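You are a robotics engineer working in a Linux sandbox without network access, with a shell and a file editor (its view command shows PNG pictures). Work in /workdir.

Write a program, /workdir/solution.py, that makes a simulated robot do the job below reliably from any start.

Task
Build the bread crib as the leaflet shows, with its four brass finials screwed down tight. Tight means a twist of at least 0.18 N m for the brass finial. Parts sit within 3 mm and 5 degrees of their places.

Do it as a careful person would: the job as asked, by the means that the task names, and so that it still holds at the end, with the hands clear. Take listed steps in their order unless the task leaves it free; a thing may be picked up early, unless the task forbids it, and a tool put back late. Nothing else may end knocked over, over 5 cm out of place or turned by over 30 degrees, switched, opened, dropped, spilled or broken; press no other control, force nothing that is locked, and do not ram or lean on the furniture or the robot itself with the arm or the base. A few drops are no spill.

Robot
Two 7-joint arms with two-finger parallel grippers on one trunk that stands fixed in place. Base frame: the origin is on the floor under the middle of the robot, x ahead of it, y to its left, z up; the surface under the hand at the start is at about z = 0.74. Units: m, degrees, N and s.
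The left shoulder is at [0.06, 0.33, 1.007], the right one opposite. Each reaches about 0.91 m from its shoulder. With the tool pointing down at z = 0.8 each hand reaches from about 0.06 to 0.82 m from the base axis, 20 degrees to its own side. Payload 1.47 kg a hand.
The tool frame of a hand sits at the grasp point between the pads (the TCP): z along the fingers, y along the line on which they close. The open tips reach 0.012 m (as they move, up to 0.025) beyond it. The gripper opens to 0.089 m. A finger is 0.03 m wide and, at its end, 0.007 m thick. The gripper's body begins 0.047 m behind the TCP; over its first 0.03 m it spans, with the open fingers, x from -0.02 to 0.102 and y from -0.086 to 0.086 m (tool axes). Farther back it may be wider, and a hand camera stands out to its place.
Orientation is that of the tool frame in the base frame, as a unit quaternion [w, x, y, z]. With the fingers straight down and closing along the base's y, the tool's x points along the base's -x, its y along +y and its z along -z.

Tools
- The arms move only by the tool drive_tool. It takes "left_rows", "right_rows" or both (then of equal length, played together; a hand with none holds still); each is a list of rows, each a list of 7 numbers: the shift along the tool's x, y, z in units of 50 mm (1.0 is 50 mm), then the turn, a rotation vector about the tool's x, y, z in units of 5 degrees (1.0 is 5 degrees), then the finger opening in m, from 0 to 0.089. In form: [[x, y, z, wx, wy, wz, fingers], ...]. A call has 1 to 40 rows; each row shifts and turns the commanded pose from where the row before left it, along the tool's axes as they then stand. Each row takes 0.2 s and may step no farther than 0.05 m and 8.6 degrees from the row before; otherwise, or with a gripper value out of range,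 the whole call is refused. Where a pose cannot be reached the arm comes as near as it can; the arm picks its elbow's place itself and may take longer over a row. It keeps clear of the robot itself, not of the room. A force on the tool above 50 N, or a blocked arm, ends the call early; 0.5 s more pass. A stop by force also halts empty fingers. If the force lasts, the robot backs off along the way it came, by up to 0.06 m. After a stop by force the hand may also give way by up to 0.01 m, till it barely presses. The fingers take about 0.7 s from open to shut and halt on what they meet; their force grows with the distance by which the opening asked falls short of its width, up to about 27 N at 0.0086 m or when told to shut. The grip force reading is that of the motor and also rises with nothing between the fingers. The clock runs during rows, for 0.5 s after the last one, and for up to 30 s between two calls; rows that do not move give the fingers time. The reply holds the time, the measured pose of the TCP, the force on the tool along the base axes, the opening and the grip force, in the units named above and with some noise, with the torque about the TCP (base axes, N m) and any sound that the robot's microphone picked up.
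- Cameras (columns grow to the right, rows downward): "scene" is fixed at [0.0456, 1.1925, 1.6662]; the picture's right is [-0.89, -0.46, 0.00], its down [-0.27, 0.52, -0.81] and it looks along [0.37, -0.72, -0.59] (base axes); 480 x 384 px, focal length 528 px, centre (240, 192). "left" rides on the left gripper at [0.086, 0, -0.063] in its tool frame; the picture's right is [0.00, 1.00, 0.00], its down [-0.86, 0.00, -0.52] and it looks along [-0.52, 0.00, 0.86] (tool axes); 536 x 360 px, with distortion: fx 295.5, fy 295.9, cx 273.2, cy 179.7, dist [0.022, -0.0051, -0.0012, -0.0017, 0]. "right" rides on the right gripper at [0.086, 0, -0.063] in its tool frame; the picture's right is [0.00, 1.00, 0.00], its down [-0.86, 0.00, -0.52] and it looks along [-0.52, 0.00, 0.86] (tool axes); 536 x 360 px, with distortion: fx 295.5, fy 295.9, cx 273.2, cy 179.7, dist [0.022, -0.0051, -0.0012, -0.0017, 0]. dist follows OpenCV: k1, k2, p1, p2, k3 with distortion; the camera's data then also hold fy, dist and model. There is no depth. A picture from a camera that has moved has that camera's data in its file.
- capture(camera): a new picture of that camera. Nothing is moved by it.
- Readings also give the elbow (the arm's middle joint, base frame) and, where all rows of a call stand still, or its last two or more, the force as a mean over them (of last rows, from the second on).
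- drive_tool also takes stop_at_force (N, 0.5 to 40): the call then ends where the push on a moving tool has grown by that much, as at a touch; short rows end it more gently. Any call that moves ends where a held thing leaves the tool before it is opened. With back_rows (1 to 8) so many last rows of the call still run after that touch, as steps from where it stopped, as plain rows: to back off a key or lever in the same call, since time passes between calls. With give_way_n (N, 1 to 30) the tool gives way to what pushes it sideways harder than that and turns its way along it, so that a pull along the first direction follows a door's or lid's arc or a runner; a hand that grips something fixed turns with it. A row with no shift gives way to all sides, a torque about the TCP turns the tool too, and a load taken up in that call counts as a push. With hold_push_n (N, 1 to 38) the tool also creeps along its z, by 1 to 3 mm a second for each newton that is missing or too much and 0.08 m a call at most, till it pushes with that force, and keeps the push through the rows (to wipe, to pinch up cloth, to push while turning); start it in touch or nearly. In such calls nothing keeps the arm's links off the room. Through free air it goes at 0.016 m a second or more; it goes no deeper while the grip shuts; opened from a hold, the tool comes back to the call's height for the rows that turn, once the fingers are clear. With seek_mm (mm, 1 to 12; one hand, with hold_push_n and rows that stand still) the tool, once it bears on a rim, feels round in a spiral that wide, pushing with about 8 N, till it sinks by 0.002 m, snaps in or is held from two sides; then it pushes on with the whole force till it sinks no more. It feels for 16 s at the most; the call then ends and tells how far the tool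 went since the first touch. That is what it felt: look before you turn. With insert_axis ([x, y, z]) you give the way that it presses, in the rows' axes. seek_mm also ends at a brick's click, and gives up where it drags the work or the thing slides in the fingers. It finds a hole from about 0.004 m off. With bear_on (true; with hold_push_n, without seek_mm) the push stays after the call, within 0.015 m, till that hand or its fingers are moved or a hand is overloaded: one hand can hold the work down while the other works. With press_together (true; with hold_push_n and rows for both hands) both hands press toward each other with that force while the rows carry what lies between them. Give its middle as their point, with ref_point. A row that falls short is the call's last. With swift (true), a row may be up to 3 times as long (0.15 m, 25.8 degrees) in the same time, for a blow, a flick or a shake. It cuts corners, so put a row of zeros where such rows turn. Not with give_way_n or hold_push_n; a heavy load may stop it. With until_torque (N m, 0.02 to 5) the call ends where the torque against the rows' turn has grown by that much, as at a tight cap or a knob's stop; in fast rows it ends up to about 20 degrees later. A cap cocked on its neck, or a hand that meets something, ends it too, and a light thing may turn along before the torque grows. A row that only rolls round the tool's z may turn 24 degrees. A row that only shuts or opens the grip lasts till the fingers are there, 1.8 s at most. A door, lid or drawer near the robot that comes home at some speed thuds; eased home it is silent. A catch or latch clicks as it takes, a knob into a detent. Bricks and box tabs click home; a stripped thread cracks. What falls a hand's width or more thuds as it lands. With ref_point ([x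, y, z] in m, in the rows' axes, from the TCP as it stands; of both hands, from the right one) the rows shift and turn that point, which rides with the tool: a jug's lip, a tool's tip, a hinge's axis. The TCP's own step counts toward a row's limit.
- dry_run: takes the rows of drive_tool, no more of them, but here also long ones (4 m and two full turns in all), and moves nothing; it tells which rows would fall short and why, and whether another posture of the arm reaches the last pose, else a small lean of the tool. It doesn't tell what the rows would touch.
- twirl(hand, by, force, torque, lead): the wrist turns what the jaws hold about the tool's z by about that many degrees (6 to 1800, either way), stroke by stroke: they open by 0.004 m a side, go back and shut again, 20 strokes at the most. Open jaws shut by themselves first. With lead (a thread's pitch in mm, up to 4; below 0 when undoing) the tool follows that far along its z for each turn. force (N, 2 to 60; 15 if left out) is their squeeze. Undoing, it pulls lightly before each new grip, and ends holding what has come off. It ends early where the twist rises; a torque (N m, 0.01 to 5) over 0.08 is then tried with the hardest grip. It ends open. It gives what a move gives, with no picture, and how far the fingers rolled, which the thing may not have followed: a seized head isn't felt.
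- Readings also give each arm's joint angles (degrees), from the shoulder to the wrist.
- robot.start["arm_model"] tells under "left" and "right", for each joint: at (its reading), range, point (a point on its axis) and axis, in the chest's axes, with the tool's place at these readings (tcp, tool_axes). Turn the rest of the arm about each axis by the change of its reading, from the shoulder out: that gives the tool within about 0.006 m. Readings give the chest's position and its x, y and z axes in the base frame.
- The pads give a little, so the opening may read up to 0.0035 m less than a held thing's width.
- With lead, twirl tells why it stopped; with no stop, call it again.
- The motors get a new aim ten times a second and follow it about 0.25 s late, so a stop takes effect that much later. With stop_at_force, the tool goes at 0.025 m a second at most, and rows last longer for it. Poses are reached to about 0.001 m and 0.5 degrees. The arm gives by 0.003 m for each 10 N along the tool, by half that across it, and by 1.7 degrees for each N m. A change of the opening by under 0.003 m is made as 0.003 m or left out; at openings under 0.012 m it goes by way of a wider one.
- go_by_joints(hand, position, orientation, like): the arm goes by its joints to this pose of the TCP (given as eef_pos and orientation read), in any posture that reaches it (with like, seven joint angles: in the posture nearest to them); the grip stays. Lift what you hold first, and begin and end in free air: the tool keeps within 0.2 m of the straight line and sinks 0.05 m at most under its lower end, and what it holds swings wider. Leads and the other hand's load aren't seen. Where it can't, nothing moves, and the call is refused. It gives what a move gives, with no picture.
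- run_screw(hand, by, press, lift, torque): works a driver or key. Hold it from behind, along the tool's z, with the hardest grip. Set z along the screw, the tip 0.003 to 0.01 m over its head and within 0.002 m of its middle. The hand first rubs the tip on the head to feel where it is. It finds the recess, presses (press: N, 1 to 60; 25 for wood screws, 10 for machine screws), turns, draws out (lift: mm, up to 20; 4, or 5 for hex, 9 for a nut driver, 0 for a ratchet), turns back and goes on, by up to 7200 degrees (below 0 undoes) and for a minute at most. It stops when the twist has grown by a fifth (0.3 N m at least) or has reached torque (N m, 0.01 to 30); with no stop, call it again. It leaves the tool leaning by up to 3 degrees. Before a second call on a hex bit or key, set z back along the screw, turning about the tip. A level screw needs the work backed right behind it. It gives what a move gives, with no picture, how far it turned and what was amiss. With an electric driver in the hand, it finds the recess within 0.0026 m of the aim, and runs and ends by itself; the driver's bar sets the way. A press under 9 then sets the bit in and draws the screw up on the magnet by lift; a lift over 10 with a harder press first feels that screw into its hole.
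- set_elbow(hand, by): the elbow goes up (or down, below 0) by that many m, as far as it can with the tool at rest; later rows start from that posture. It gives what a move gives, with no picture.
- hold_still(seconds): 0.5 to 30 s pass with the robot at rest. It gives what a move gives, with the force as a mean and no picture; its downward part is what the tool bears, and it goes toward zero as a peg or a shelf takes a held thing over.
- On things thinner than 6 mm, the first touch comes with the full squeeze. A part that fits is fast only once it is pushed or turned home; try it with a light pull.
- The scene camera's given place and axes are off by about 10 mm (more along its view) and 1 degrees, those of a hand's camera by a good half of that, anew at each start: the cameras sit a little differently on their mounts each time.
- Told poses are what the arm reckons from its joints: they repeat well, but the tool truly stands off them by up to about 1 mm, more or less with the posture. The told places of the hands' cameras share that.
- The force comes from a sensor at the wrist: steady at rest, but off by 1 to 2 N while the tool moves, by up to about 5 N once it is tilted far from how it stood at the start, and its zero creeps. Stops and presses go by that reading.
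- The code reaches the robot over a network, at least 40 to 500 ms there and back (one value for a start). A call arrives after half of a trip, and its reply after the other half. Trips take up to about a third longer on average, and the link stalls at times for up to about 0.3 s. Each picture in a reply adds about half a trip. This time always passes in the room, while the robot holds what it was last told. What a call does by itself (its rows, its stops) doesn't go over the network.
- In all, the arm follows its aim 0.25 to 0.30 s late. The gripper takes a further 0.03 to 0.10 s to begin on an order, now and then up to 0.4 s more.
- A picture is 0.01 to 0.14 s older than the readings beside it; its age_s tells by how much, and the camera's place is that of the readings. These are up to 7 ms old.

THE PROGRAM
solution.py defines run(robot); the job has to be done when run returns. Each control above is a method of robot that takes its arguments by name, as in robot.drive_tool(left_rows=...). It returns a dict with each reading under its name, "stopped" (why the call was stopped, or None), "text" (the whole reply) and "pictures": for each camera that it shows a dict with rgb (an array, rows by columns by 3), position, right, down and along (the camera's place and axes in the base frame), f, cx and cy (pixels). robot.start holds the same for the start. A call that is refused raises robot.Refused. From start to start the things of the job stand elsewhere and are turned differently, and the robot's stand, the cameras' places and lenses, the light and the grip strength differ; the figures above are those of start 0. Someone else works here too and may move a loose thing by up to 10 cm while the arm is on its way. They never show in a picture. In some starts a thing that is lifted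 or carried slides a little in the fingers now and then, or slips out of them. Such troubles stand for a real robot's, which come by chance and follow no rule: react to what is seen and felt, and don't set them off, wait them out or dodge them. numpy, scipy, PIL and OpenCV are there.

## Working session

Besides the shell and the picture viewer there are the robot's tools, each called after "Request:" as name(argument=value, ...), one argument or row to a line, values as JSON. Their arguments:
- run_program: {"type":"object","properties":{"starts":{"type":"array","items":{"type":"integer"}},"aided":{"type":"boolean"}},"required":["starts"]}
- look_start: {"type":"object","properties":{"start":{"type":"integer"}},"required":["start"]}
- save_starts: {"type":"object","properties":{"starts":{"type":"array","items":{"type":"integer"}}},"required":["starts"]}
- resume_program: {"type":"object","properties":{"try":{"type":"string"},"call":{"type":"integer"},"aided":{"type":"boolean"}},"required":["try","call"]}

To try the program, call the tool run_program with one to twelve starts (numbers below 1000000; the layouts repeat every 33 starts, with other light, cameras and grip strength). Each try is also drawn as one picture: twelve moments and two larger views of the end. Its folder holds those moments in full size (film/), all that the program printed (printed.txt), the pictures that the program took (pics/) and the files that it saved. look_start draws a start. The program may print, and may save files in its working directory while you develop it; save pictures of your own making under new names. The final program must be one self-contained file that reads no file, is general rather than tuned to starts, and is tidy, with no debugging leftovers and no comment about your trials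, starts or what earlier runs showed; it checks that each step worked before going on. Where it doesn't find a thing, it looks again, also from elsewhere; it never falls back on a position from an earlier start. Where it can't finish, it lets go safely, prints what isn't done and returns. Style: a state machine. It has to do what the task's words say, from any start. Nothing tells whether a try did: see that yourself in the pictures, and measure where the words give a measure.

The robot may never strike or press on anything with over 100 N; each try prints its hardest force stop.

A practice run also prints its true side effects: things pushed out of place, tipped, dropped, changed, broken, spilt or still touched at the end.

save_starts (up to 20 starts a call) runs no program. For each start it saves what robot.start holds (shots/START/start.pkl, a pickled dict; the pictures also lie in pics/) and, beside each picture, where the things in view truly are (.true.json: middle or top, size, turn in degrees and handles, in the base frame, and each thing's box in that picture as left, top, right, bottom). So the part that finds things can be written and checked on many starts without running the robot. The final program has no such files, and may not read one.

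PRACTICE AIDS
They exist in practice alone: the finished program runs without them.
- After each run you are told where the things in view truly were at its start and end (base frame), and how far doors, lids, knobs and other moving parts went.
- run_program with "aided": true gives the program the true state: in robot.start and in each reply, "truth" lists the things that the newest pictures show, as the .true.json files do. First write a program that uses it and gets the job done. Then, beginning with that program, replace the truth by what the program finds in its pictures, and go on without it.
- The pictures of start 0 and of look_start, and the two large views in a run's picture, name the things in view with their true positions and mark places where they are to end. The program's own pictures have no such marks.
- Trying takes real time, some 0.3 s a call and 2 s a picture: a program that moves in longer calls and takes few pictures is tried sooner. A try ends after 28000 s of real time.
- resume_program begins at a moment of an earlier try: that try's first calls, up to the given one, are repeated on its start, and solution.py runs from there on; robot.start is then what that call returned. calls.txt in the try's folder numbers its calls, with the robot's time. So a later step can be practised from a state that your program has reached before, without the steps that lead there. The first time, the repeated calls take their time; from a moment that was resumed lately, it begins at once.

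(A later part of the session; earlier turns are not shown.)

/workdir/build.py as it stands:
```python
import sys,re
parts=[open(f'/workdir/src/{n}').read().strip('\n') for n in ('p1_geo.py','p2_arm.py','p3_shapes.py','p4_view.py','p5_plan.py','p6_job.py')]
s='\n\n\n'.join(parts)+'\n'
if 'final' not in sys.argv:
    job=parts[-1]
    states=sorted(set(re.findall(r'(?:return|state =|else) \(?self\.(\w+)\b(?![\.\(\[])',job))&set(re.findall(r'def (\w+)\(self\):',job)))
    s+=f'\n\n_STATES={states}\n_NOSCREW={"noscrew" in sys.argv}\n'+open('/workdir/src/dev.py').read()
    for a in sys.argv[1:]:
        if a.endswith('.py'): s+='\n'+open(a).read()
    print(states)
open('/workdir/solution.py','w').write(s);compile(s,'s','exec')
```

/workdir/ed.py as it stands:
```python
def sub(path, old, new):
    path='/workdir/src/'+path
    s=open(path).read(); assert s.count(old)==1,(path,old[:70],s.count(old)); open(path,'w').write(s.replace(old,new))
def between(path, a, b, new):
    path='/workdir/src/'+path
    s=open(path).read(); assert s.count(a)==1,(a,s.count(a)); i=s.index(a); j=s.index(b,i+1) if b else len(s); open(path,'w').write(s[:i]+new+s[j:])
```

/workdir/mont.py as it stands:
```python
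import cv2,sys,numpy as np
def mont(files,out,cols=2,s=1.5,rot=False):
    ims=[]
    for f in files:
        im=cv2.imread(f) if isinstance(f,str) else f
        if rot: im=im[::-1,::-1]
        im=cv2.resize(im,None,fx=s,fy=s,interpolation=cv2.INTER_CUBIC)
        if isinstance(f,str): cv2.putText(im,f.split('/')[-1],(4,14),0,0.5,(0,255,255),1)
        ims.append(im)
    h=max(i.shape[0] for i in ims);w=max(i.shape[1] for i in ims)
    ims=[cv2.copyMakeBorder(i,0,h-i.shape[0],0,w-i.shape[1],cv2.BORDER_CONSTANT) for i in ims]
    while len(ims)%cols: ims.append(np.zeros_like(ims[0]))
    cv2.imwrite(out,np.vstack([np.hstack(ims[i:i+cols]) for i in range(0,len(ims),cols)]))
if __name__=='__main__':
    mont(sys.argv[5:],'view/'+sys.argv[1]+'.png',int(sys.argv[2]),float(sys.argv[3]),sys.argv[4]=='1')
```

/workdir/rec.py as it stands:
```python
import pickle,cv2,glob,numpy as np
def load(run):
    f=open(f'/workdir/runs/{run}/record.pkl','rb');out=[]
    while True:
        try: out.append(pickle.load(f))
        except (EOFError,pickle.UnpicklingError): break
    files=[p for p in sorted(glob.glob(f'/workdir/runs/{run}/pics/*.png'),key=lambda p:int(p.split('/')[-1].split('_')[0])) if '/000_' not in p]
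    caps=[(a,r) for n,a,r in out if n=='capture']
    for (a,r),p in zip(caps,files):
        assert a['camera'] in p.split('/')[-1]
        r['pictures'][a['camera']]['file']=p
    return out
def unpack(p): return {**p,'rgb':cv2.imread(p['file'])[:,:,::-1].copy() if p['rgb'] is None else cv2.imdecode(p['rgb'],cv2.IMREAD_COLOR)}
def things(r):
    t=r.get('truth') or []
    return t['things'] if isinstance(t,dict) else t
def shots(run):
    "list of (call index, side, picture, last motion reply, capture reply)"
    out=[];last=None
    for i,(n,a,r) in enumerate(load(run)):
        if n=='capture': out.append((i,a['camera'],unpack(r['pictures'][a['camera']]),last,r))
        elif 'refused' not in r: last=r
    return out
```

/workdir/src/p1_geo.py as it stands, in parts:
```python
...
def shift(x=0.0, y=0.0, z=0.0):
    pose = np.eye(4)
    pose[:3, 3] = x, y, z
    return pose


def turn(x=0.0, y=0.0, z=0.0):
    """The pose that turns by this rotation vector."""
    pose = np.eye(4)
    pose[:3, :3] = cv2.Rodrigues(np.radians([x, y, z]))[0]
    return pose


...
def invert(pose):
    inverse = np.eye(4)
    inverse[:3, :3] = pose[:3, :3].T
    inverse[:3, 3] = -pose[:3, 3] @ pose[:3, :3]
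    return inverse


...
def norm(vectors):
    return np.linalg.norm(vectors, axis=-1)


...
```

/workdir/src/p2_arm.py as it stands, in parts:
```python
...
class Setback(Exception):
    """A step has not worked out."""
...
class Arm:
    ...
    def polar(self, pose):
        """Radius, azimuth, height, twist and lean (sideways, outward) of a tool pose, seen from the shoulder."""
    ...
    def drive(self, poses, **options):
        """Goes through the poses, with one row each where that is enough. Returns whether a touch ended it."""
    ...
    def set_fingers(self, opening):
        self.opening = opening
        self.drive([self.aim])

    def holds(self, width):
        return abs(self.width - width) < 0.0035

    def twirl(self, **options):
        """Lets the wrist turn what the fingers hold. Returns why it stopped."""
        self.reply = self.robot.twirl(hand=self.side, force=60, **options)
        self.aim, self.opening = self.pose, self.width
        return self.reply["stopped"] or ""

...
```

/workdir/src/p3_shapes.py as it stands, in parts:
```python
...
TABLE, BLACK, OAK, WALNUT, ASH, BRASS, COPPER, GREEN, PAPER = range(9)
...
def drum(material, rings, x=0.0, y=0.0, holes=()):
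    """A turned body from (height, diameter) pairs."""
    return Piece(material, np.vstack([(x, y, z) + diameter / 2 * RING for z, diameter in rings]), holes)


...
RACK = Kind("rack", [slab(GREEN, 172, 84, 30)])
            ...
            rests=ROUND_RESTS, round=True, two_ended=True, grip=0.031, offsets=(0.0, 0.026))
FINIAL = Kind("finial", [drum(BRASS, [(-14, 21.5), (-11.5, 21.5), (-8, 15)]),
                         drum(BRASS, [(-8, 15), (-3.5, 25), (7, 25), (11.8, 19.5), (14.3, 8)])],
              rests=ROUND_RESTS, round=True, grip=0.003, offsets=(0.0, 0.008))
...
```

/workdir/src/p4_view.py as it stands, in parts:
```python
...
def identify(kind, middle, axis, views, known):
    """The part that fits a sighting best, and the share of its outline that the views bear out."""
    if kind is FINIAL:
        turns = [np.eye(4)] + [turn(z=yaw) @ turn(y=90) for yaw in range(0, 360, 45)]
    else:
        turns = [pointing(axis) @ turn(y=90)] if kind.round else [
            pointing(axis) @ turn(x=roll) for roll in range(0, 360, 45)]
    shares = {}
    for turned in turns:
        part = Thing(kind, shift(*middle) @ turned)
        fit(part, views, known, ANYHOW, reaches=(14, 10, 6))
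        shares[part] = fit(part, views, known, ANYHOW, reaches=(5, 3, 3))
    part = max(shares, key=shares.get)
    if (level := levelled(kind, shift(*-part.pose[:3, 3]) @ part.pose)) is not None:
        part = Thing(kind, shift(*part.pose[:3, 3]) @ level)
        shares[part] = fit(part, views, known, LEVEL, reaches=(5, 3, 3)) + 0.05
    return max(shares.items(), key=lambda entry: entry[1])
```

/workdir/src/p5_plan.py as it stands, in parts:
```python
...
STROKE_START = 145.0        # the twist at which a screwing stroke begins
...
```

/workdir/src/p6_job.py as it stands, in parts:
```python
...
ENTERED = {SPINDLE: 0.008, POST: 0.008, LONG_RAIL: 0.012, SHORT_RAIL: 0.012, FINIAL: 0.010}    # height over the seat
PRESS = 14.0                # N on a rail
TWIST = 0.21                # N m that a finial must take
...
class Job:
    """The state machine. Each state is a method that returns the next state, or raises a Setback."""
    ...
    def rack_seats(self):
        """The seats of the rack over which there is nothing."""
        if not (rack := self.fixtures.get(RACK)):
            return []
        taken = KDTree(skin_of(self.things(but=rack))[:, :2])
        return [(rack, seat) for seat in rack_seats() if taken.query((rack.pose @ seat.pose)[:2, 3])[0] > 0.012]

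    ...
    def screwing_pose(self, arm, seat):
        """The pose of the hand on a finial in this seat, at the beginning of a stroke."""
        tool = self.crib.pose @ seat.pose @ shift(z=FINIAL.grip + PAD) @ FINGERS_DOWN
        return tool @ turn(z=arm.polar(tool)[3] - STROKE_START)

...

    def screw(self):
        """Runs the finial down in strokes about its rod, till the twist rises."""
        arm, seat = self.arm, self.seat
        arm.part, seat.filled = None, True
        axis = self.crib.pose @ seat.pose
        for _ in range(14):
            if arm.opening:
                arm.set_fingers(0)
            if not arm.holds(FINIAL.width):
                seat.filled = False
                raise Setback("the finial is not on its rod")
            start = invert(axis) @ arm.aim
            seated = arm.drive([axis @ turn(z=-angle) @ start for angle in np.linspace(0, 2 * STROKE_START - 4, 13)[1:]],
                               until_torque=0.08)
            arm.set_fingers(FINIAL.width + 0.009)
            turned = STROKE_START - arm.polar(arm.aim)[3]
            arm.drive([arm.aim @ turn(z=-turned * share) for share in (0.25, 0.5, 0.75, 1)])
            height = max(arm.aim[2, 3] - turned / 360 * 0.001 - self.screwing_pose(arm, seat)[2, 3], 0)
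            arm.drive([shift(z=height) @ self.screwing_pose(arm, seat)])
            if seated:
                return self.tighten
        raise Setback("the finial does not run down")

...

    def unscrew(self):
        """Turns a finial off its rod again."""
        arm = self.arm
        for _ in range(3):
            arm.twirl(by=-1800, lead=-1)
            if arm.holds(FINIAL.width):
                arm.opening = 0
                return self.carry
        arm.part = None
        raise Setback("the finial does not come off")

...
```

View /workdir/runs/021_start17/film.png

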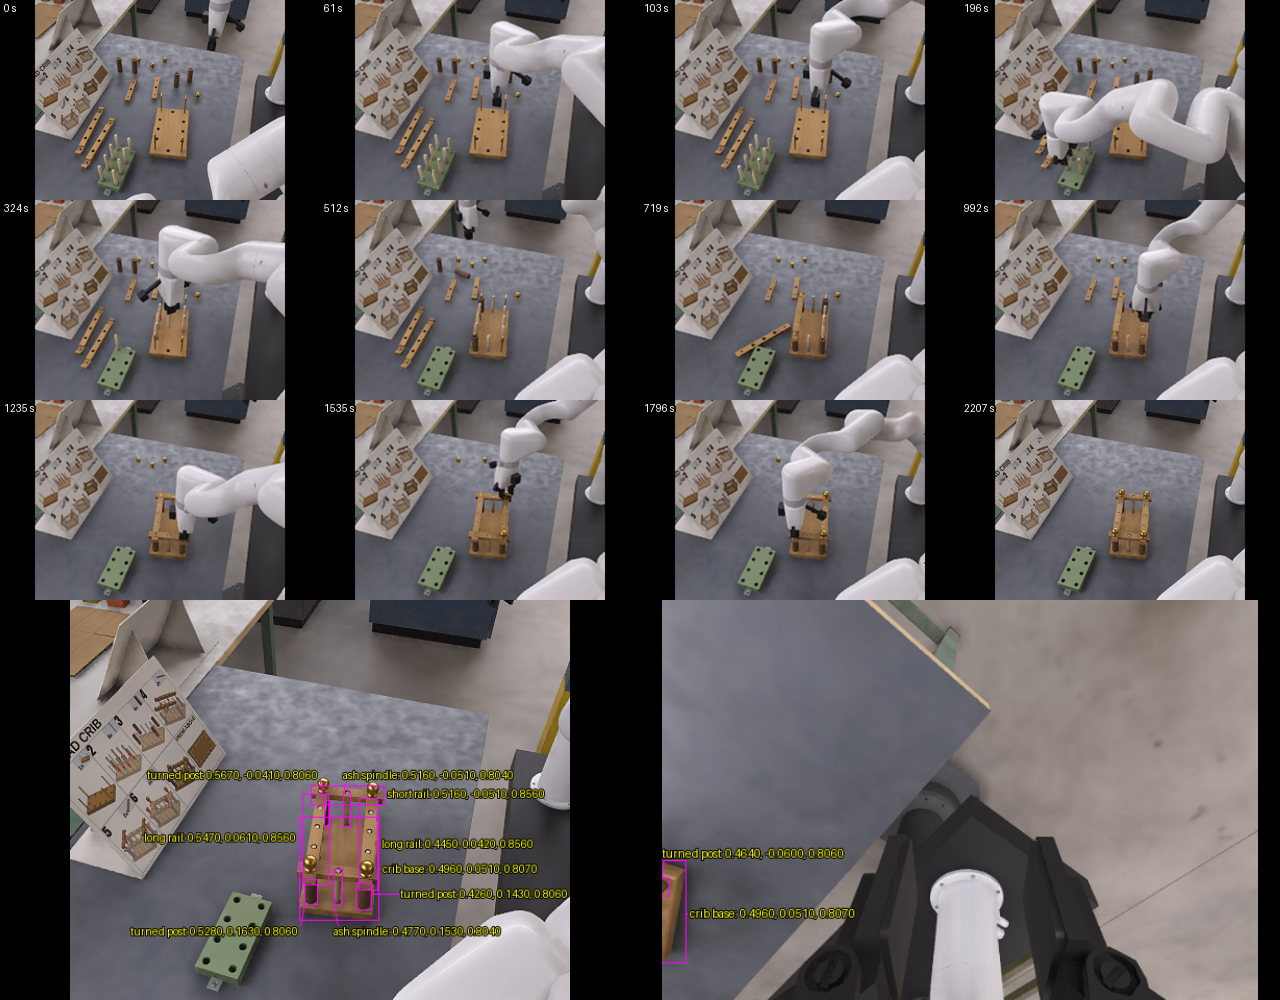

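```bash
cd /workdir; cp -r src bak/src_ctx5; python - <<'E'
from ed import *
between('p6_job.py','    def screw(self):','    def unscrew(self):','''    def stroke(self, angle=2 * STROKE_START - 4, **options):
        """Grips the finial, turns it about its rod, lets go and turns back. Returns whether the twist ended the turn."""
        arm, seat = self.arm, self.seat
        if arm.opening:
            arm.set_fingers(0)
        if not arm.holds(FINIAL.width):
            seat.filled = False
            raise Setback("the finial is not on its rod")
        rod, home = self.crib.pose @ seat.pose, self.screwing_pose(arm, seat)
        start = invert(rod) @ arm.aim
        steps = np.linspace(0, angle, int(angle / 23.9) + 2)[1:]
        ended = arm.drive([rod @ turn(z=-step) @ start for step in steps], **options)
        arm.set_fingers(FINIAL.width + 0.009)
        turned = STROKE_START - arm.polar(arm.aim)[3]
        height = max(arm.aim[2, 3] - home[2, 3] - turned / 360 * THREAD, 0)
        arm.drive([arm.aim @ turn(z=-turned * share) for share in (1 / 3, 2 / 3, 1)] + [home @ shift(z=-height)])
        return ended

    def screw(self):
        """Runs the finial down its rod, till the twist rises."""
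        self.arm.part, self.seat.filled = None, True
        for _ in range(14):
            if self.stroke(until_torque=0.08):
                return self.tighten
        raise Setback("the finial does not run down")

    def tighten(self):
        """Wrings the finial till the pads slip on it, and checks that it takes the twist."""
        for _ in range(6):
            self.stroke(95)
            if self.stroke(until_torque=TWIST):
                self.seat.fast = True
                return self.choose
        raise Setback("the finial does not take the twist")

''')
sub('p6_job.py','PRESS = 14.0 ','THREAD = 0.001              # how far a finial sinks in a turn\nPRESS = 14.0 ')
sub('p4_view.py','turns = [np.eye(4)] + [turn','turns = [np.eye(4), turn(x=180)] + [turn')
sub('p3_shapes.py','drum(BRASS, [(-14, 21.5), (-11.5, 21.5), (-8, 15)]),','drum(BRASS, [(-14, 21.5), (-11.5, 21.5), (-8, 15)], holes=[(0, 0, 6)]),')
E
cat > hack2.py <<'E'
# experiment: no spindles; probes the twist that a grip can bring
_seats = crib_seats
def crib_seats(): return _seats()[8:]
_ftr = Job.find_the_rest
def _f(self, views):
    _ftr(self, views)
    rack = self.fixtures[RACK]; rack.seats = rack_seats()
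    for s in rack.seats: s.filled = True
Job.find_the_rest = _f
def _yaw(self):
    tr = self.robot.capture(camera=self.arm.side)["truth"]; tr = tr["things"] if isinstance(tr, dict) else tr
    p = (self.crib.pose @ self.seat.pose)[:3, 3]
    return [(q["centre"][2], q["yaw"]) for q in tr if "finial" in q["name"] and norm(q["centre"] - p) < 0.03], [q["yaw"] for q in tr if "base" in q["name"]]
def tighten(self):
    arm = self.arm; k = sum(s.fast for s in self.seats if s.kind is FINIAL)
    print("finial", k, arm.side, "seated", _yaw(self))
    fails = 0
    for thr in (0.18, 0.2, 0.22, 0.24, 0.27, 0.3, 0.34):
        if k == 1:
            self.arm.set_fingers(0)
            ok = arm.drive([arm.aim @ turn(z=12 * n) for n in range(1, 13)], until_torque=thr); arm.set_fingers(0.035); arm.drive([self.screwing_pose(arm, self.seat)])
        else:
            if k == 2: arm.drive([self.screwing_pose(arm, self.seat) @ shift(z=-0.006)])
            ok = self.stroke(143, until_torque=thr)
        print("  ", thr, ok, _yaw(self))
        fails += not ok
        if fails > 1: break
    self.stroke(95); print("   wrung", _yaw(self))
    for thr in (0.18,):
        print("   twirl", thr, arm.twirl(by=120, torque=thr)[:30], arm.reply["fingers rolled"], _yaw(self))
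    self.seat.fast = True
    return self.choose
Job.tighten = tighten
E
python build.py hack2.py
```

```text
['align', 'approach', 'carry', 'choose', 'finish', 'grasp', 'insert', 'inspect', 'press', 'pull', 'recover', 'regrip', 'release', 'screw', 'survey', 'tighten', 'unscrew']
```

Request:
run_program(
  starts=[15,11,13],
  aided=true,
)

```text
start 15: the program ran to its end; ended at 1259 s after 531 calls; force stops 0; side effects: none; picture: runs/022_start15/film.png
truly, at the start (base frame, m): crib base middle [0.437, 0.163, 0.807], turned 12.0 degrees; ash spindle middle [0.564, 0.449, 0.804], turned -90.0 degrees; ash spindle middle [0.564, 0.403, 0.804], turned -90.0 degrees; ash spindle middle [0.564, 0.357, 0.804], turned -90.0 degrees; ash spindle middle [0.564, 0.311, 0.804], turned -90.0 degrees; ash spindle middle [0.616, 0.449, 0.804], turned -90.0 degrees; ash spindle middle [0.616, 0.403, 0.804], turned -90.0 degrees; ash spindle middle [0.616, 0.357, 0.804], turned -90.0 degrees; ash spindle middle [0.616, 0.311, 0.804], turned -90.0 degrees; turned post middle [0.535, -0.203, 0.782], turned 156.0 degrees; turned post middle [0.553, -0.359, 0.782], turned 88.0 degrees; turned post middle [0.391, -0.191, 0.782], turned -47.0 degrees; turned post middle [0.728, -0.258, 0.782], turned 38.0 degrees; long rail middle [0.696, 0.173, 0.748], turned -85.0 degrees; short rail middle [0.636, -0.061, 0.748], turned -171.0 degrees; long rail middle [0.767, 0.233, 0.748], turned 94.0 degrees
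truly, at the end (base frame, m): crib base middle [0.435, 0.163, 0.807], turned 10.0 degrees; ash spindle middle [0.564, 0.449, 0.804], turned -90.0 degrees; ash spindle middle [0.564, 0.403, 0.804], turned -90.0 degrees; ash spindle middle [0.564, 0.357, 0.804], turned -90.0 degrees; ash spindle middle [0.564, 0.311, 0.804], turned -90.0 degrees; ash spindle middle [0.616, 0.449, 0.804], turned -90.0 degrees; ash spindle middle [0.616, 0.403, 0.804], turned -90.0 degrees; ash spindle middle [0.616, 0.357, 0.804], turned -90.0 degrees; ash spindle middle [0.616, 0.311, 0.804], turned -90.0 degrees; turned post middle [0.342, 0.093, 0.806], turned -52.0 degrees; turned post middle [0.324, 0.196, 0.806], turned -132.0 degrees; turned post middle [0.546, 0.131, 0.806], turned 2.0 degrees; turned post middle [0.528, 0.233, 0.806], turned 65.0 degrees; long rail middle [0.426, 0.214, 0.856], turned 10.0 degrees; short rail middle [0.333, 0.145, 0.856], turned -80.0 degrees; long rail middle [0.445, 0.112, 0.856], turned -170.0 degrees
grasp: the fingers did not close on the long rail
finial 0 right seated ([], [11.0])
   0.18 True ([], [11.0])
   0.2 True ([], [11.0])
   0.22 False ([], [11.0])
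   0.24 False ([], [11.0])
   wrung ([], [11.0])
   twirl 0.18 the twist at the wrist rose to 1.0 ([], [11.0])
finial 1 right seated ([], [11.0])
   0.18 True ([], [11.0])
   0.2 True ([], [11.0])
   0.22 True ([], [11.0])
   0.24 False ([], [11.0])
   0.27 False ([], [11.0])
   wrung ([], [11.0])
   twirl 0.18  120.0 ([], [11.0])
finial 2 left seated ([], [11.0])
   0.18 True ([], [11.0])
   0.2 True ([], [11.0])
   0.22 True ([], [11.0])
   0.24 False ([], [11.0])
   0.27 False ([], [11.0])
   wrung ([], [11.0])
   twirl 0.18 the twist at the wrist rose to 1.0 ([], [11.0])
finial 3 right seated ([], [11.0])
   0.18 True ([], [11.0])
   0.2 True ([], [11.0])
   0.22 False ([], [11.0])
   0.24 False ([], [10.0])
   wrung ([], [10.0])
   twirl 0.18 the twist at the wrist rose to 17.0 ([], [10.0])
The crib is built and its finials are tight.
real 2185 cpu 33 sim 1259.4

start 11: the program ran to its end; ended at 1474 s after 645 calls; force stops 0; side effects: none; picture: runs/022_start11/film.png
truly, at the start (base frame, m): crib base middle [0.691, 0.011, 0.807], turned -90.0 degrees; ash spindle middle [0.664, 0.349, 0.804], turned -90.0 degrees; ash spindle middle [0.664, 0.303, 0.804], turned -90.0 degrees; ash spindle middle [0.664, 0.257, 0.804], turned -90.0 degrees; ash spindle middle [0.664, 0.211, 0.804], turned -90.0 degrees; ash spindle middle [0.716, 0.349, 0.804], turned -90.0 degrees; ash spindle middle [0.716, 0.303, 0.804], turned -90.0 degrees; ash spindle middle [0.716, 0.257, 0.804], turned -90.0 degrees; ash spindle middle [0.716, 0.211, 0.804], turned -90.0 degrees; turned post middle [0.842, -0.414, 0.782], turned -61.0 degrees; turned post middle [0.807, -0.073, 0.782], turned 14.0 degrees; turned post middle [0.716, -0.436, 0.782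], turned -170.0 degrees; turned post middle [0.567, -0.09, 0.782], turned 113.0 degrees; long rail middle [0.808, 0.099, 0.748], turned -90.0 degrees; short rail middle [0.823, -0.211, 0.748], turned -55.0 degrees; long rail middle [0.65, 0.429, 0.748], turned 164.0 degrees
truly, at the end (base frame, m): crib base middle [0.662, 0.018, 0.807], turned -92.0 degrees; ash spindle middle [0.664, 0.349, 0.804], turned -90.0 degrees; ash spindle middle [0.664, 0.303, 0.804], turned -90.0 degrees; ash spindle middle [0.664, 0.257, 0.804], turned -90.0 degrees; ash spindle middle [0.664, 0.211, 0.804], turned -90.0 degrees; ash spindle middle [0.716, 0.349, 0.804], turned -90.0 degrees; ash spindle middle [0.716, 0.303, 0.804], turned -90.0 degrees; ash spindle middle [0.716, 0.257, 0.804], turned -90.0 degrees; ash spindle middle [0.716, 0.211, 0.804], turned -90.0 degrees; turned post middle [0.615, 0.123, 0.806], turned 28.0 degrees; turned post middle [0.71, -0.089, 0.806], turned -30.0 degrees; turned post middle [0.606, -0.084, 0.806], turned 179.0 degrees; turned post middle [0.718, 0.119, 0.806], turned 159.0 degrees; long rail middle [0.715, 0.015, 0.856], turned -92.0 degrees; short rail middle [0.667, 0.121, 0.856], turned -3.0 degrees; long rail middle [0.611, 0.02, 0.856], turned 88.0 degrees
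finial 0 left seated ([], [-92.0])
   0.18 True ([], [-92.0])
   0.2 True ([], [-92.0])
   0.22 True ([], [-92.0])
   0.24 True ([], [-92.0])
   0.27 True ([], [-93.0])
   0.3 False ([], [-93.0])
   0.34 False ([], [-93.0])
   wrung ([], [-93.0])
   twirl 0.18 the twist at the wrist rose to 2.0 ([], [-92.0])
finial 1 left seated ([], [-93.0])
   0.18 True ([], [-93.0])
   0.2 True ([], [-93.0])
   0.22 True ([], [-92.0])
   0.24 True ([], [-92.0])
   0.27 True ([], [-93.0])
   0.3 False ([], [-93.0])
   0.34 False ([], [-92.0])
   wrung ([], [-92.0])
   twirl 0.18  120.0 ([], [-91.0])
finial 2 right seated ([], [-92.0])
   0.18 True ([], [-92.0])
   0.2 True ([], [-92.0])
   0.22 True ([], [-92.0])
   0.24 True ([], [-92.0])
   0.27 True ([], [-92.0])
   0.3 False ([], [-92.0])
   0.34 False ([], [-92.0])
   wrung ([], [-92.0])
   twirl 0.18 the twist at the wrist rose to 1.0 ([], [-92.0])
choose: there is no way to bring a finial to its place
finial 3 right seated ([], [-92.0])
   0.18 True ([], [-92.0])
   0.2 True ([], [-92.0])
   0.22 True ([], [-92.0])
   0.24 True ([], [-92.0])
   0.27 True ([], [-92.0])
   0.3 False ([], [-92.0])
   0.34 False ([], [-92.0])
   wrung ([], [-92.0])
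   twirl 0.18 the twist at the wrist rose to 1.0 ([], [-92.0])
The crib is built and its finials are tight.
real 2610 cpu 59 sim 1474.3

start 13: the program ran to its end; ended at 1428 s after 528 calls; force stops 0; side effects: none; picture: runs/022_start13/film.png
truly, at the start (base frame, m): crib base middle [0.588, 0.028, 0.807], turned -94.0 degrees; ash spindle middle [0.564, 0.349, 0.804], turned -90.0 degrees; ash spindle middle [0.564, 0.303, 0.804], turned -90.0 degrees; ash spindle middle [0.564, 0.257, 0.804], turned -90.0 degrees; ash spindle middle [0.564, 0.211, 0.804], turned -90.0 degrees; ash spindle middle [0.616, 0.349, 0.804], turned -90.0 degrees; ash spindle middle [0.616, 0.303, 0.804], turned -90.0 degrees; ash spindle middle [0.616, 0.257, 0.804], turned -90.0 degrees; ash spindle middle [0.616, 0.211, 0.804], turned -90.0 degrees; turned post middle [0.781, -0.428, 0.782], turned 96.0 degrees; turned post middle [0.627, -0.209, 0.782], turned 13.0 degrees; turned post middle [0.449, -0.42, 0.782], turned 151.0 degrees; turned post middle [0.714, -0.301, 0.782], turned 126.0 degrees; long rail middle [0.713, 0.122, 0.748], turned -87.0 degrees; short rail middle [0.715, -0.112, 0.748], turned -91.0 degrees; long rail middle [0.772, 0.258, 0.748], turned -95.0 degrees
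truly, at the end (base frame, m): crib base middle [0.588, 0.029, 0.807], turned -94.0 degrees; ash spindle middle [0.564, 0.349, 0.804], turned -90.0 degrees; ash spindle middle [0.564, 0.303, 0.804], turned -90.0 degrees; ash spindle middle [0.564, 0.257, 0.804], turned -90.0 degrees; ash spindle middle [0.564, 0.211, 0.804], turned -90.0 degrees; ash spindle middle [0.616, 0.349, 0.804], turned -90.0 degrees; ash spindle middle [0.616, 0.303, 0.804], turned -90.0 degrees; ash spindle middle [0.616, 0.257, 0.804], turned -90.0 degrees; ash spindle middle [0.616, 0.211, 0.804], turned -90.0 degrees; turned post middle [0.647, 0.129, 0.806], turned 154.0 degrees; turned post middle [0.634, -0.078, 0.806], turned -23.0 degrees; turned post middle [0.53, -0.072, 0.806], turned 56.0 degrees; turned post middle [0.544, 0.136, 0.806], turned -148.0 degrees; long rail middle [0.537, 0.032, 0.856], turned 86.0 degrees; short rail middle [0.582, -0.075, 0.856], turned 176.0 degrees; long rail middle [0.64, 0.025, 0.856], turned -94.0 degrees
finial 0 left seated ([], [-94.0])
   0.18 False ([], [-94.0])
   0.2 False ([], [-94.0])
   wrung ([], [-94.0])
   twirl 0.18  120.0 ([], [-94.0])
finial 1 right seated ([], [-93.0])
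   0.18 True ([], [-93.0])
   0.2 True ([], [-93.0])
   0.22 True ([], [-93.0])
   0.24 True ([], [-93.0])
   0.27 True ([], [-93.0])
   0.3 False ([], [-93.0])
   0.34 False ([], [-93.0])
   wrung ([], [-93.0])
   twirl 0.18 the twist at the wrist rose to 1.0 ([], [-93.0])
finial 2 right seated ([], [-93.0])
   0.18 True ([], [-93.0])
   0.2 True ([], [-93.0])
   0.22 True ([], [-93.0])
   0.24 False ([], [-93.0])
   0.27 True ([], [-93.0])
   0.3 False ([], [-93.0])
   wrung ([], [-93.0])
   twirl 0.18 the twist at the wrist rose to 1.0 ([], [-93.0])
finial 3 left seated ([], [-94.0])
   0.18 True ([], [-94.0])
   0.2 True ([], [-94.0])
   0.22 True ([], [-93.0])
   0.24 True ([], [-93.0])
   0.27 True ([], [-93.0])
   0.3 False ([], [-94.0])
   0.34 False ([], [-94.0])
   wrung ([], [-94.0])
   twirl 0.18 the twist at the wrist rose to 1.0 ([], [-94.0])
Not done: a finial is not seen in its place.
real 2680 cpu 40 sim 1427.9
```

```bash
cd /workdir; grep -n -m1 -A42 "finial cost" runs/022_start13/log.txt | cut -c1-130 | sed 's/  */ /g'; grep -A14 "inspect" runs/022_start13/log.txt | grep fini; grep -B3 -A12 "no way" runs/022_start11/log.txt | cut -c1-220| sed 's/  */ /g'
```

```text
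142:[192 585] -> left finial cost 0.5 open 0.045 [ 347. -150. 770.] [ 9.5 -0. 0. ] None cpu 1
143-[194 590] fit finial 0.75 [-0.9 -0.3 0. ] [-0. -0. -0.2]
144-[195 600] lower False h 0.6 e [ 1.1 -0.3 0.6] [-0.1 0.2 0.1] F [0.2, 0.4, 0.3] J [16, 18]
145-[197 601] fit held finial 0.38 [ 1.3 -0. -0. ] [-0. -0. -0.]
146-[197 601] carry left w 0.0255
147-[198 609] -> left finial cost 0.9 open 0.045 [543. 137. 894.] [138. 0.1 0.1] crib cpu 0
148-[199 609] fit held finial 0.36 [-0. -0. 0.6] [-0. 0. -0.]
149-[199 609] fit base 0.87 [ 0.3 -0.5 0. ] [-0. 0. 0.1]
150-[200 613] lower False h 21.2 e [ 0.9 -0.1 0.2] [-0.2 -0.1 -0.1] F [-0.4, 0.4, -0.2] J [-9, 136]
151-[201 613] fit held finial 0.47 [-0. 0.2 -0. ] [0. 0. 0.]
152-[201 613] fit base 0.88 [0.2 0. 0. ] [-0. 0. -0.]
153-[202 617] lower True h 8.9 e [ 0.5 -0.1 0. ] [-0.2 -0.1 -0. ] F [-0.1, 0.0, -0.2] J [-9, 136]
154-[202 617] screw left w 0.0255
155-[203 625] stroke 36 [-1.3, 0.6, 0.6] [-0.03, 0.08, -0.02] 0.9041 
156-[207 637] stroke 12 [0.1, 2.9, 0.3] [-0.06, -0.07, 0.01] 0.9018 
157-[211 648] stroke 12 [0.8, 3.7, 0.3] [-0.06, -0.01, 0.01] 0.9011 
158-[215 659] stroke 12 [0.9, 3.5, 0.3] [-0.08, -0.03, 0.01] 0.9005 
159-[219 668] stroke 12 [-0.5, 0.3, 0.7] [-0.06, -0.05, 0.0] 0.9 stopped in row 3 (
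160-[224 675] stroke 6 [-4.4, 3.5, 1.9] [-0.03, 0.05, 0.01] 0.8997 
161-[229 683] stroke 6 [-4.1, 4.4, 2.7] [-0.14, 0.13, 0.02] 0.8993 
162-[238 704] twirl None [] {'fingers rolled': 120.0, 'strokes': 2}
163-[239 704] -> right finial cost 0.5 open 0.045 [ 561. -385. 770.] [-3.6 -0. -0. ] None cpu 1
164-[242 716] fit finial 0.79 [-0.1 0.6 0. ] [-0. -0. 0.2]
165-[243 725] lower False h 0.3 e [0.5 0.7 0.3] [ 0.1 -0. -0.2] F [-0.2, 0.1, 0.0] J [-6, 0]
166-[245 726] fit held finial 0.39 [ 0.5 -0.1 0. ] [-0. 0.1 0. ]
167-[245 726] carry right w 0.0255
168-[246 735] -> right finial cost 1.1 open 0.045 [530. -73. 894.] [147.5 -0.1 0.2] crib cpu 0
169-[247 735] fit held finial 0.48 [-0. -0. 1.] [-0. 0.1 -0. ]
170-[247 735] fit base 0.91 [0.4 1.4 0. ] [ 0. -0. -0.2]
171-[248 738] lower False h 20.4 e [ 1. -0.6 -0.6] [ 0.2 -0.3 0. ] F [-0.1, 0.2, -0.6] J [22, -142]
172-[249 738] fit held finial 0.43 [-0. 0.1 0.5] [0. 0. 0.]
173-[249 738] fit base 0.89 [-0.2 -0. 0.1] [ 0. -0. -0.]
174-[250 743] lower True h 10.0 e [ 0.1 -0.3 0. ] [ 0.2 -0.3 0.1] F [-0.2, 0.2, -0.7] J [22, -142]
175-[251 750] drive_tool stopped in row 3 (right hand): it sank and bears again, or is held from two sides; the commanded pose
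176-[252 752] lower True h 6.6 e [0.1 0.2 0. ] [ 0.1 -0.3 -0.1] F [-0.9, -0.1, 0.3] J [22, -142]
177-[252 752] screw right w 0.0255
178-[253 760] stroke 36 [-1.0, 0.3, -2.8] [-0.04, -0.08, 0.03] 0.8988 
179-[257 770] stroke 12 [1.3, 4.4, 0.2] [-0.03, -0.03, 0.04] 0.8981 
180-[261 782] stroke 12 [1.7, 2.8, 0.2] [-0.04, -0.08, -0.01] 0.8972 
181-[265 795] stroke 12 [0.3, 1.3, -2.1] [-0.04, -0.06, -0.02] 0.8959 
182-[269 807] stroke 12 [0.6, 0.9, -2.0] [-0.04, -0.04, -0.02] 0.8955 
183-[273 820] stroke 12 [0.8, 1.1, -2.2] [-0.04, -0.08, -0.02] 0.8948 
184-[277 832] stroke 12 [0.5, 0.8, -2.1] [-0.03, -0.09, -0.02] 0.8938 
[526 1418]     fit  finial 0.63 [-0.   0.7  0.8] [ 0.   0.  -0.1]
[526 1418]     fit  finial 0.55 [-0.2  0.6  1. ] [0. 0. 1.]
[526 1418]     fit  finial 0.62 [-0.2  0.6  3. ] [0.  0.  1.3]
[526 1418]     fit  finial 0.59 [0.2 0.3 0.7] [0.  0.  1.1]
[526 1418] finish left w 0.0387
[479 1096] stroke 6 [-0.5, 0.3, 0.4] [-0.04, -0.02, 0.2] 0.8997 
[485 1104] stroke 6 [-0.2, -0.3, 0.6] [-0.02, 0.02, 0.2] 0.8998 
[494 1126] twirl the twist at the wrist rose to the torque asked for [] {'fingers rolled': 1.0, 'strokes': 2}
[495 1126] !! choose Setback('there is no way to bring a finial to its place')
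[495 1126] recover right w 0.0391
[496 1140] survey right w 0.0391
[522 1189] fit base 0.90 [-0.7 -1.4 0. ] [ 0. 0. -0.4]
[532 1214] fit finial 0.74 [ 0. -0. 0.] [0. 0. 1.1]
[532 1214] identify finial 0.79 [605. 183. 758.] -> [604.7 182.8 754.8] lean 0 yaw -88
[532 1214] [('base', 662, 19, 0), ('leaflet', 954, 104, 0), ('rack', 690, 281, 0), ('finial', 605, 183, 0)]
[532 1214] -> right finial cost 5.7 open 0.034 [599. 185. 771.] [116. -27. 13.2] None cpu 5
[537 1237] fit finial 1.00 [-0.6 0.4 -0. ] [-0. -0. 0.]
[538 1245] lower False h 0.4 e [ 0.2 -0.4 0.4] [-0. 0.1 -0.1] F [-0.2, 0.2, 0.9] J [20, -85]
[540 1246] fit held finial 0.23 [-1.7 -0.2 -0. ] [-0. -0. -0.]
[540 1246] carry right w 0.0257
[541 1255] -> right finial cost 6.0 open 0.045 [ 565. -199. 771.] [ -4.5 2.4 -29.9] SPARE cpu 0
```

```bash
cd /workdir; grep -m14 "stroke" runs/022_start15/log.txt | cut -c1-100; grep -m1 -n "tighten" runs/022_start15/log.txt; python - <<'E'
from dv import *
rec=load('022_start15')
i=next(i for i,(n,a,r) in enumerate(rec) if a.get('until_torque')==0.18)
for j in range(i-4,i+1): print(j,rec[j][0],[ (k,len(v),v[-1]) for k,v in rec[j][1].items() if 'rows' in k], rec[j][2].get('t'), rec[j][2].get('right_joint angles'))
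E
```

```text
[234 622]     stroke 36 [-2.2, -1.8, -1.9] [-0.03, -0.01, 0.0] 0.8981 
[238 633]     stroke 12 [-2.4, -1.7, 0.1] [0.02, 0.07, 0.01] 0.8975 
[242 642]     stroke 12 [-1.6, 1.0, -0.1] [-0.1, 0.03, 0.0] 0.8961 
[246 652]     stroke 12 [-1.5, 2.3, 0.2] [-0.09, 0.07, -0.01] 0.8962 
[250 661]     stroke 12 [-1.6, -1.6, 0.5] [-0.05, 0.17, 0.0] 0.8947 
[254 670]     stroke 12 [-1.8, -1.2, 0.0] [-0.06, 0.05, 0.0] 0.8938 
[258 678]     stroke 12 [-1.5, 1.3, 0.1] [0.01, 0.09, 0.01] 0.8943 
[262 686]     stroke 12 [0.3, -0.4, 0.1] [-0.04, 0.03, -0.09] 0.8941 stopped in row 7 (
[267 692]     stroke 6 [0.5, 0.3, 0.0] [0.02, 0.08, -0.1] 0.8948 stopped in row 3 (
[272 697]     stroke 6 [0.6, 0.4, 0.9] [0.0, 0.11, -0.07] 0.8948 stopped in row 2 (
[277 703]     stroke 6 [-1.7, 1.2, 0.0] [0.01, 0.11, 0.15] 0.8944 
[282 710]     stroke 6 [-1.5, 2.2, 0.1] [0.04, 0.15, 0.12] 0.8945 
[291 732]     twirl the twist at the wrist rose to the torque asked for [] {'fingers rolled': 1.0, '
[304 772]     stroke 36 [-1.1, 0.6, -2.6] [0.07, 0.08, -0.04] 0.899 
263 drive_tool [('right_rows', 1, [0.0, 0.0, 0.0, 0.0, 0.0, 0.0, 0.033786121534345265])] 687.5 [32.8, 13.2, 24.6, 114.4, -6.8, 54.2, 4.8]
264 drive_tool [('right_rows', 10, [-0.0392, 0.00242, -0.01417, -0.04427, -0.07388, 0.02308, 0.033786121534345265])] 690.1 [16.4, 16.2, 42.5, 113.8, -13.4, 55.1, -135.4]
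265 capture [] None None
266 drive_tool [('right_rows', 1, [0.0, 0.0, 0.0, 0.0, 0.0, 0.0, 0.0])] 691.2 [16.4, 16.1, 42.4, 113.8, -13.4, 55.1, -135.4]
267 drive_tool [('right_rows', 6, [0.0, 0.0, 0.0, -0.0, 0.0, 4.76667, 0.0])] 692.3 [19.3, 15.4, 39.2, 114.0, -11.9, 54.8, -112.8]
```

```bash
cd /workdir; cat > solution.py <<'E'
import numpy as np
def run(robot):
    j0 = robot.start["right_joint angles"][6] if "right_joint angles" in robot.start else -135.4
    S = {}
    def rows(a, g, step=24):
        n = max(1, int(np.ceil(abs(a) / step)))
        return [[0, 0, 0, 0, 0, a / 5 / n, g] for k in range(n)]
    def do(R, **k):
        S["r"] = r = robot.drive_tool(right_rows=R, **k); return r
    def to(j, g):
        do(rows(0, g) + rows(j - S["r"]["right_joint angles"][6], g))
    def yaw():
        to(45, 0.035)
        tr = robot.capture(camera="right")["truth"]; tr = tr["things"] if isinstance(tr, dict) else tr
        return [q["yaw"] for q in tr if "finial" in q["name"] and q["centre"][2] > 0.87]
    do(rows(0, 0.035)); print("seated", yaw())
    def trial(name, make, g, thrs):
        out = []
        for thr in thrs:
            to(-100, g)
            r = make(thr); ok = bool(r["stopped"]); tz = r["right_torque"][2]
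            out.append((thr, ok, tz, *yaw()))
            if not ok: break
        print(name, out)
    def plain(thr):
        do(rows(0, 0)); return do(rows(144, 0), until_torque=thr)
    trial("plain", plain, 0.035, (0.19, 0.2, 0.21, 0.22, 0.23, 0.25))
    trial("plain", plain, 0.035, (0.19, 0.19, 0.6))
    for g in (0.035, 0.05):
        trial(f"impact {g}", lambda thr: do(rows(48, g) + rows(144, 0), until_torque=thr), g, (0.22, 0.25, 0.28, 0.32, 0.37, 0.45))
    to(-100, 0.035); do(rows(0, 0))
    print("slow", [do(rows(3, 0) + rows(0, 0))["right_torque"][2] for k in range(12)], yaw())
    to(0, 0.035); do(rows(0, 0))
    print("undo", [do(rows(-3, 0) + rows(0, 0))["right_torque"][2] for k in range(12)], yaw())
    for k in range(8):
        to(30, 0.035); do(rows(0, 0)); t = do(rows(6, 0, 2) + rows(0, 0))["right_torque"][2]; print((t, *yaw()), end=" ")
E
```

```text
(no output)
```

Request:
resume_program(
  try="022_start15",
  call=264,
  aided=true,
)

```text
start 15: the program ran to its end; ended at 839 s after 126 calls; force stops 0; side effects: none; picture: runs/023_start15/film.png
truly, at the start (base frame, m): crib base middle [0.437, 0.163, 0.807], turned 12.0 degrees; ash spindle middle [0.564, 0.449, 0.804], turned -90.0 degrees; ash spindle middle [0.564, 0.403, 0.804], turned -90.0 degrees; ash spindle middle [0.564, 0.357, 0.804], turned -90.0 degrees; ash spindle middle [0.564, 0.311, 0.804], turned -90.0 degrees; ash spindle middle [0.616, 0.449, 0.804], turned -90.0 degrees; ash spindle middle [0.616, 0.403, 0.804], turned -90.0 degrees; ash spindle middle [0.616, 0.357, 0.804], turned -90.0 degrees; ash spindle middle [0.616, 0.311, 0.804], turned -90.0 degrees; turned post middle [0.535, -0.203, 0.782], turned 156.0 degrees;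 turned post middle [0.553, -0.359, 0.782], turned 88.0 degrees; turned post middle [0.391, -0.191, 0.782], turned -47.0 degrees; turned post middle [0.728, -0.258, 0.782], turned 38.0 degrees; long rail middle [0.696, 0.173, 0.748], turned -85.0 degrees; short rail middle [0.636, -0.061, 0.748], turned -171.0 degrees; long rail middle [0.767, 0.233, 0.748], turned 94.0 degrees
truly, at the end (base frame, m): crib base middle [0.436, 0.162, 0.807], turned 11.0 degrees; ash spindle middle [0.564, 0.449, 0.804], turned -90.0 degrees; ash spindle middle [0.564, 0.403, 0.804], turned -90.0 degrees; ash spindle middle [0.564, 0.357, 0.804], turned -90.0 degrees; ash spindle middle [0.564, 0.311, 0.804], turned -90.0 degrees; ash spindle middle [0.616, 0.449, 0.804], turned -90.0 degrees; ash spindle middle [0.616, 0.403, 0.804], turned -90.0 degrees; ash spindle middle [0.616, 0.357, 0.804], turned -90.0 degrees; ash spindle middle [0.616, 0.311, 0.804], turned -90.0 degrees; turned post middle [0.324, 0.192, 0.806], turned -131.0 degrees; turned post middle [0.548, 0.132, 0.806], turned 3.0 degrees; turned post middle [0.527, 0.233, 0.806], turned 66.0 degrees; long rail middle [0.426, 0.213, 0.856], turned 11.0 degrees; short rail middle [0.334, 0.141, 0.856], turned -79.0 degrees; long rail middle [0.446, 0.111, 0.856], turned -169.0 degrees; short rail middle [0.538, 0.182, 0.856], turned -79.0 degrees
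seated []
plain [(0.19, True, -0.12), (0.2, True, -0.09), (0.21, True, -0.08), (0.22, False, 0.1)]
plain [(0.19, True, -0.06), (0.19, True, 0.02), (0.6, False, 0.1)]
impact 0.035 [(0.22, True, -0.1), (0.25, False, 0.09)]
impact 0.05 [(0.22, True, -0.08), (0.25, False, 0.11)]
slow [0.07, 0.11, 0.14, 0.1, 0.14, 0.12, 0.11, 0.04, 0.1, 0.16, 0.18, 0.15] []
undo [-0.18, -0.16, -0.18, -0.17, -0.15, -0.16, -0.13, -0.12, -0.14, -0.19, -0.12, -0.16] []
(0.05,) (0.05,) (0.07,) (0.0,) (0.04,) (-0.07,) (0.05,) (0.07,)
```

```bash
cd /workdir; cat > solution.py <<'E'
import numpy as np
def run(robot):
    S = {}
    def rows(a, g, step=24):
        n = max(1, int(np.ceil(abs(a) / step)))
        return [[0, 0, 0, 0, 0, a / 5 / n, g] for k in range(n)]
    def do(R, **k):
        S["r"] = r = robot.drive_tool(right_rows=R, **k); return r
    def to(j, g=0.035):
        do(rows(0, g) + rows(j - S["r"]["right_joint angles"][6], g))
    def look():
        tr = robot.capture(camera="right")["truth"]; tr = tr["things"] if isinstance(tr, dict) else tr
        return [q["yaw"] for q in tr if "finial" in q["name"] and q["centre"][2] > 0.87] + [q["yaw"] for q in tr if "base" in q["name"]]
    do(rows(0, 0.035))
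    up = [[0, 0, -0.9, 0, 0, 0, 0.035]]; down = [[0, 0, 0.3, 0, 0, 0, 0.035]] * 3
    best = None
    for j in range(-135, 140, 45):
        to(j); f = look()
        if len(f) > 1: best = (j, 0); break
    if not best:
        do(up)
        for j in range(-135, 140, 45):
            to(j); f = look()
            if len(f) > 1: best = (j, 1); break
        do(down)
    print("best", best, f)
    def yaw():
        to(best[0])
        if best[1]: do(up)
        f = look()
        if best[1]: do(down)
        return f
    to(-135); do(rows(0, 0)); do(rows(96, 0)); print(yaw())
    for k in range(6):
        to(-100); do(rows(0, 0))
        ts = []
        for n in range(6):
            ts.append(do(rows(3, 0) + rows(0, 0))["right_torque"][2])
        print("slow", ts, yaw())
    def op(name, R, j=-135, **k):
        to(j); do(rows(0, 0)); r = do(R, **k); print(name, bool(r["stopped"]), r["right_torque"][2], yaw())
    op("wring 95", rows(95, 0))
    op("wring 95", rows(95, 0))
    op("check", rows(144, 0), until_torque=0.19)
    op("check", rows(144, 0), until_torque=0.19)
    op("wring 286", rows(286, 0))
    op("wring 286", rows(286, 0))
    op("wring 8/row", rows(160, 0, 8))
    op("wring 3/row", rows(90, 0, 3))
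    op("impact", rows(48, 0.045) + rows(96, 0))
    for k in range(3): op("impact", rows(0, 0.045) * 2 + rows(48, 0.045) + rows(96, 0))
    op("check", rows(144, 0), until_torque=0.19)
    op("undo 60", rows(-60, 0), j=0)
E
```

```text
(no output)
```

Request:
resume_program(
  try="022_start15",
  call=260,
  aided=true,
)

```text
start 15: the program crashed; ended at 712 s after 34 calls; force stops 0; side effects: crib finial1 is still touched; picture: runs/024_start15/film.png
truly, at the start (base frame, m): crib base middle [0.437, 0.163, 0.807], turned 12.0 degrees; ash spindle middle [0.564, 0.449, 0.804], turned -90.0 degrees; ash spindle middle [0.564, 0.403, 0.804], turned -90.0 degrees; ash spindle middle [0.564, 0.357, 0.804], turned -90.0 degrees; ash spindle middle [0.564, 0.311, 0.804], turned -90.0 degrees; ash spindle middle [0.616, 0.449, 0.804], turned -90.0 degrees; ash spindle middle [0.616, 0.403, 0.804], turned -90.0 degrees; ash spindle middle [0.616, 0.357, 0.804], turned -90.0 degrees; ash spindle middle [0.616, 0.311, 0.804], turned -90.0 degrees; turned post middle [0.535, -0.203, 0.782], turned 156.0 degrees; turned post middle [0.553, -0.359, 0.782], turned 88.0 degrees; turned post middle [0.391, -0.191, 0.782], turned -47.0 degrees; turned post middle [0.728, -0.258, 0.782], turned 38.0 degrees; long rail middle [0.696, 0.173, 0.748], turned -85.0 degrees; short rail middle [0.636, -0.061, 0.748], turned -171.0 degrees; long rail middle [0.767, 0.233, 0.748], turned 94.0 degrees
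truly, at the end (base frame, m): crib base middle [0.437, 0.163, 0.807], turned 11.0 degrees; ash spindle middle [0.564, 0.449, 0.804], turned -90.0 degrees; ash spindle middle [0.564, 0.403, 0.804], turned -90.0 degrees; ash spindle middle [0.564, 0.357, 0.804], turned -90.0 degrees; ash spindle middle [0.564, 0.311, 0.804], turned -90.0 degrees; ash spindle middle [0.616, 0.449, 0.804], turned -90.0 degrees; ash spindle middle [0.616, 0.403, 0.804], turned -90.0 degrees; ash spindle middle [0.616, 0.357, 0.804], turned -90.0 degrees; ash spindle middle [0.616, 0.311, 0.804], turned -90.0 degrees; turned post middle [0.325, 0.194, 0.806], turned -132.0 degrees; turned post middle [0.549, 0.133, 0.806], turned 3.0 degrees; turned post middle [0.529, 0.234, 0.806], turned 66.0 degrees; long rail middle [0.427, 0.214, 0.856], turned 11.0 degrees; short rail middle [0.335, 0.143, 0.856], turned -79.0 degrees; long rail middle [0.447, 0.112, 0.856], turned -169.0 degrees; short rail middle [0.539, 0.183, 0.856], turned -79.0 degrees
best None [11.0]
Traceback (most recent call last):
  File "solution.py", line 33, in run
    to(-135); do(rows(0, 0)); do(rows(96, 0)); print(yaw())
                                                     ~~~^^
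  File "solution.py", line 28, in yaw
    to(best[0])
       ~~~~^^^
TypeError: 'NoneType' object is not subscriptable
```

```bash
cd /workdir; python - <<'E'
from dv import *
from collections import Counter
rec=load('022_start15')
for i,(n,a,r) in enumerate(rec):
    if n=='capture' and 225<i<345: print(i,a['camera'],len(truth_of(r)),dict(Counter(t['name'][-7:] for t in truth_of(r))))
E
```

```text
227 right 16 {'ib base': 1, 'spindle': 8, 'ed post': 4, 'ng rail': 2, 'rt rail': 1}
230 right 16 {'ib base': 1, 'spindle': 8, 'ed post': 4, 'ng rail': 2, 'rt rail': 1}
232 right 16 {'ib base': 1, 'spindle': 8, 'ed post': 4, 'ng rail': 2, 'rt rail': 1}
265 right 16 {'ib base': 1, 'spindle': 8, 'ed post': 4, 'ng rail': 2, 'rt rail': 1}
270 right 16 {'ib base': 1, 'spindle': 8, 'ed post': 4, 'ng rail': 2, 'rt rail': 1}
275 right 16 {'ib base': 1, 'spindle': 8, 'ed post': 4, 'ng rail': 2, 'rt rail': 1}
280 right 16 {'ib base': 1, 'spindle': 8, 'ed post': 4, 'ng rail': 2, 'rt rail': 1}
285 right 16 {'ib base': 1, 'spindle': 8, 'ed post': 4, 'ng rail': 2, 'rt rail': 1}
290 right 16 {'ib base': 1, 'spindle': 8, 'ed post': 4, 'ng rail': 2, 'rt rail': 1}
292 right 16 {'ib base': 1, 'spindle': 8, 'ed post': 4, 'ng rail': 2, 'rt rail': 1}
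294 right 16 {'ib base': 1, 'spindle': 8, 'ed post': 4, 'ng rail': 2, 'rt rail': 1}
297 right 16 {'ib base': 1, 'spindle': 8, 'ed post': 4, 'ng rail': 2, 'rt rail': 1}
300 right 16 {'ib base': 1, 'spindle': 8, 'ed post': 4, 'ng rail': 2, 'rt rail': 1}
302 right 16 {'ib base': 1, 'spindle': 8, 'ed post': 4, 'ng rail': 2, 'rt rail': 1}
335 right 16 {'ib base': 1, 'spindle': 8, 'ed post': 4, 'ng rail': 2, 'rt rail': 1}
340 right 16 {'ib base': 1, 'spindle': 8, 'ed post': 4, 'ng rail': 2, 'rt rail': 1}
```

```bash
cd /workdir; cat > solution.py <<'E'
from collections import Counter
def run(robot):
    def show(r):
        tr = r["truth"]; tr = tr["things"] if isinstance(tr, dict) else tr
        print(dict(Counter(t["name"][-4:] for t in tr)))
    show(robot.start)
    for c in ("left", "right", "scene", "left", "right"): show(robot.capture(camera=c))
    for k in range(3):
        robot.drive_tool(right_rows=[[0, 0, 0, 0, 0, 4.5, 0.035]] * 4); show(robot.capture(camera="right"))
E
```

```text
(no output)
```

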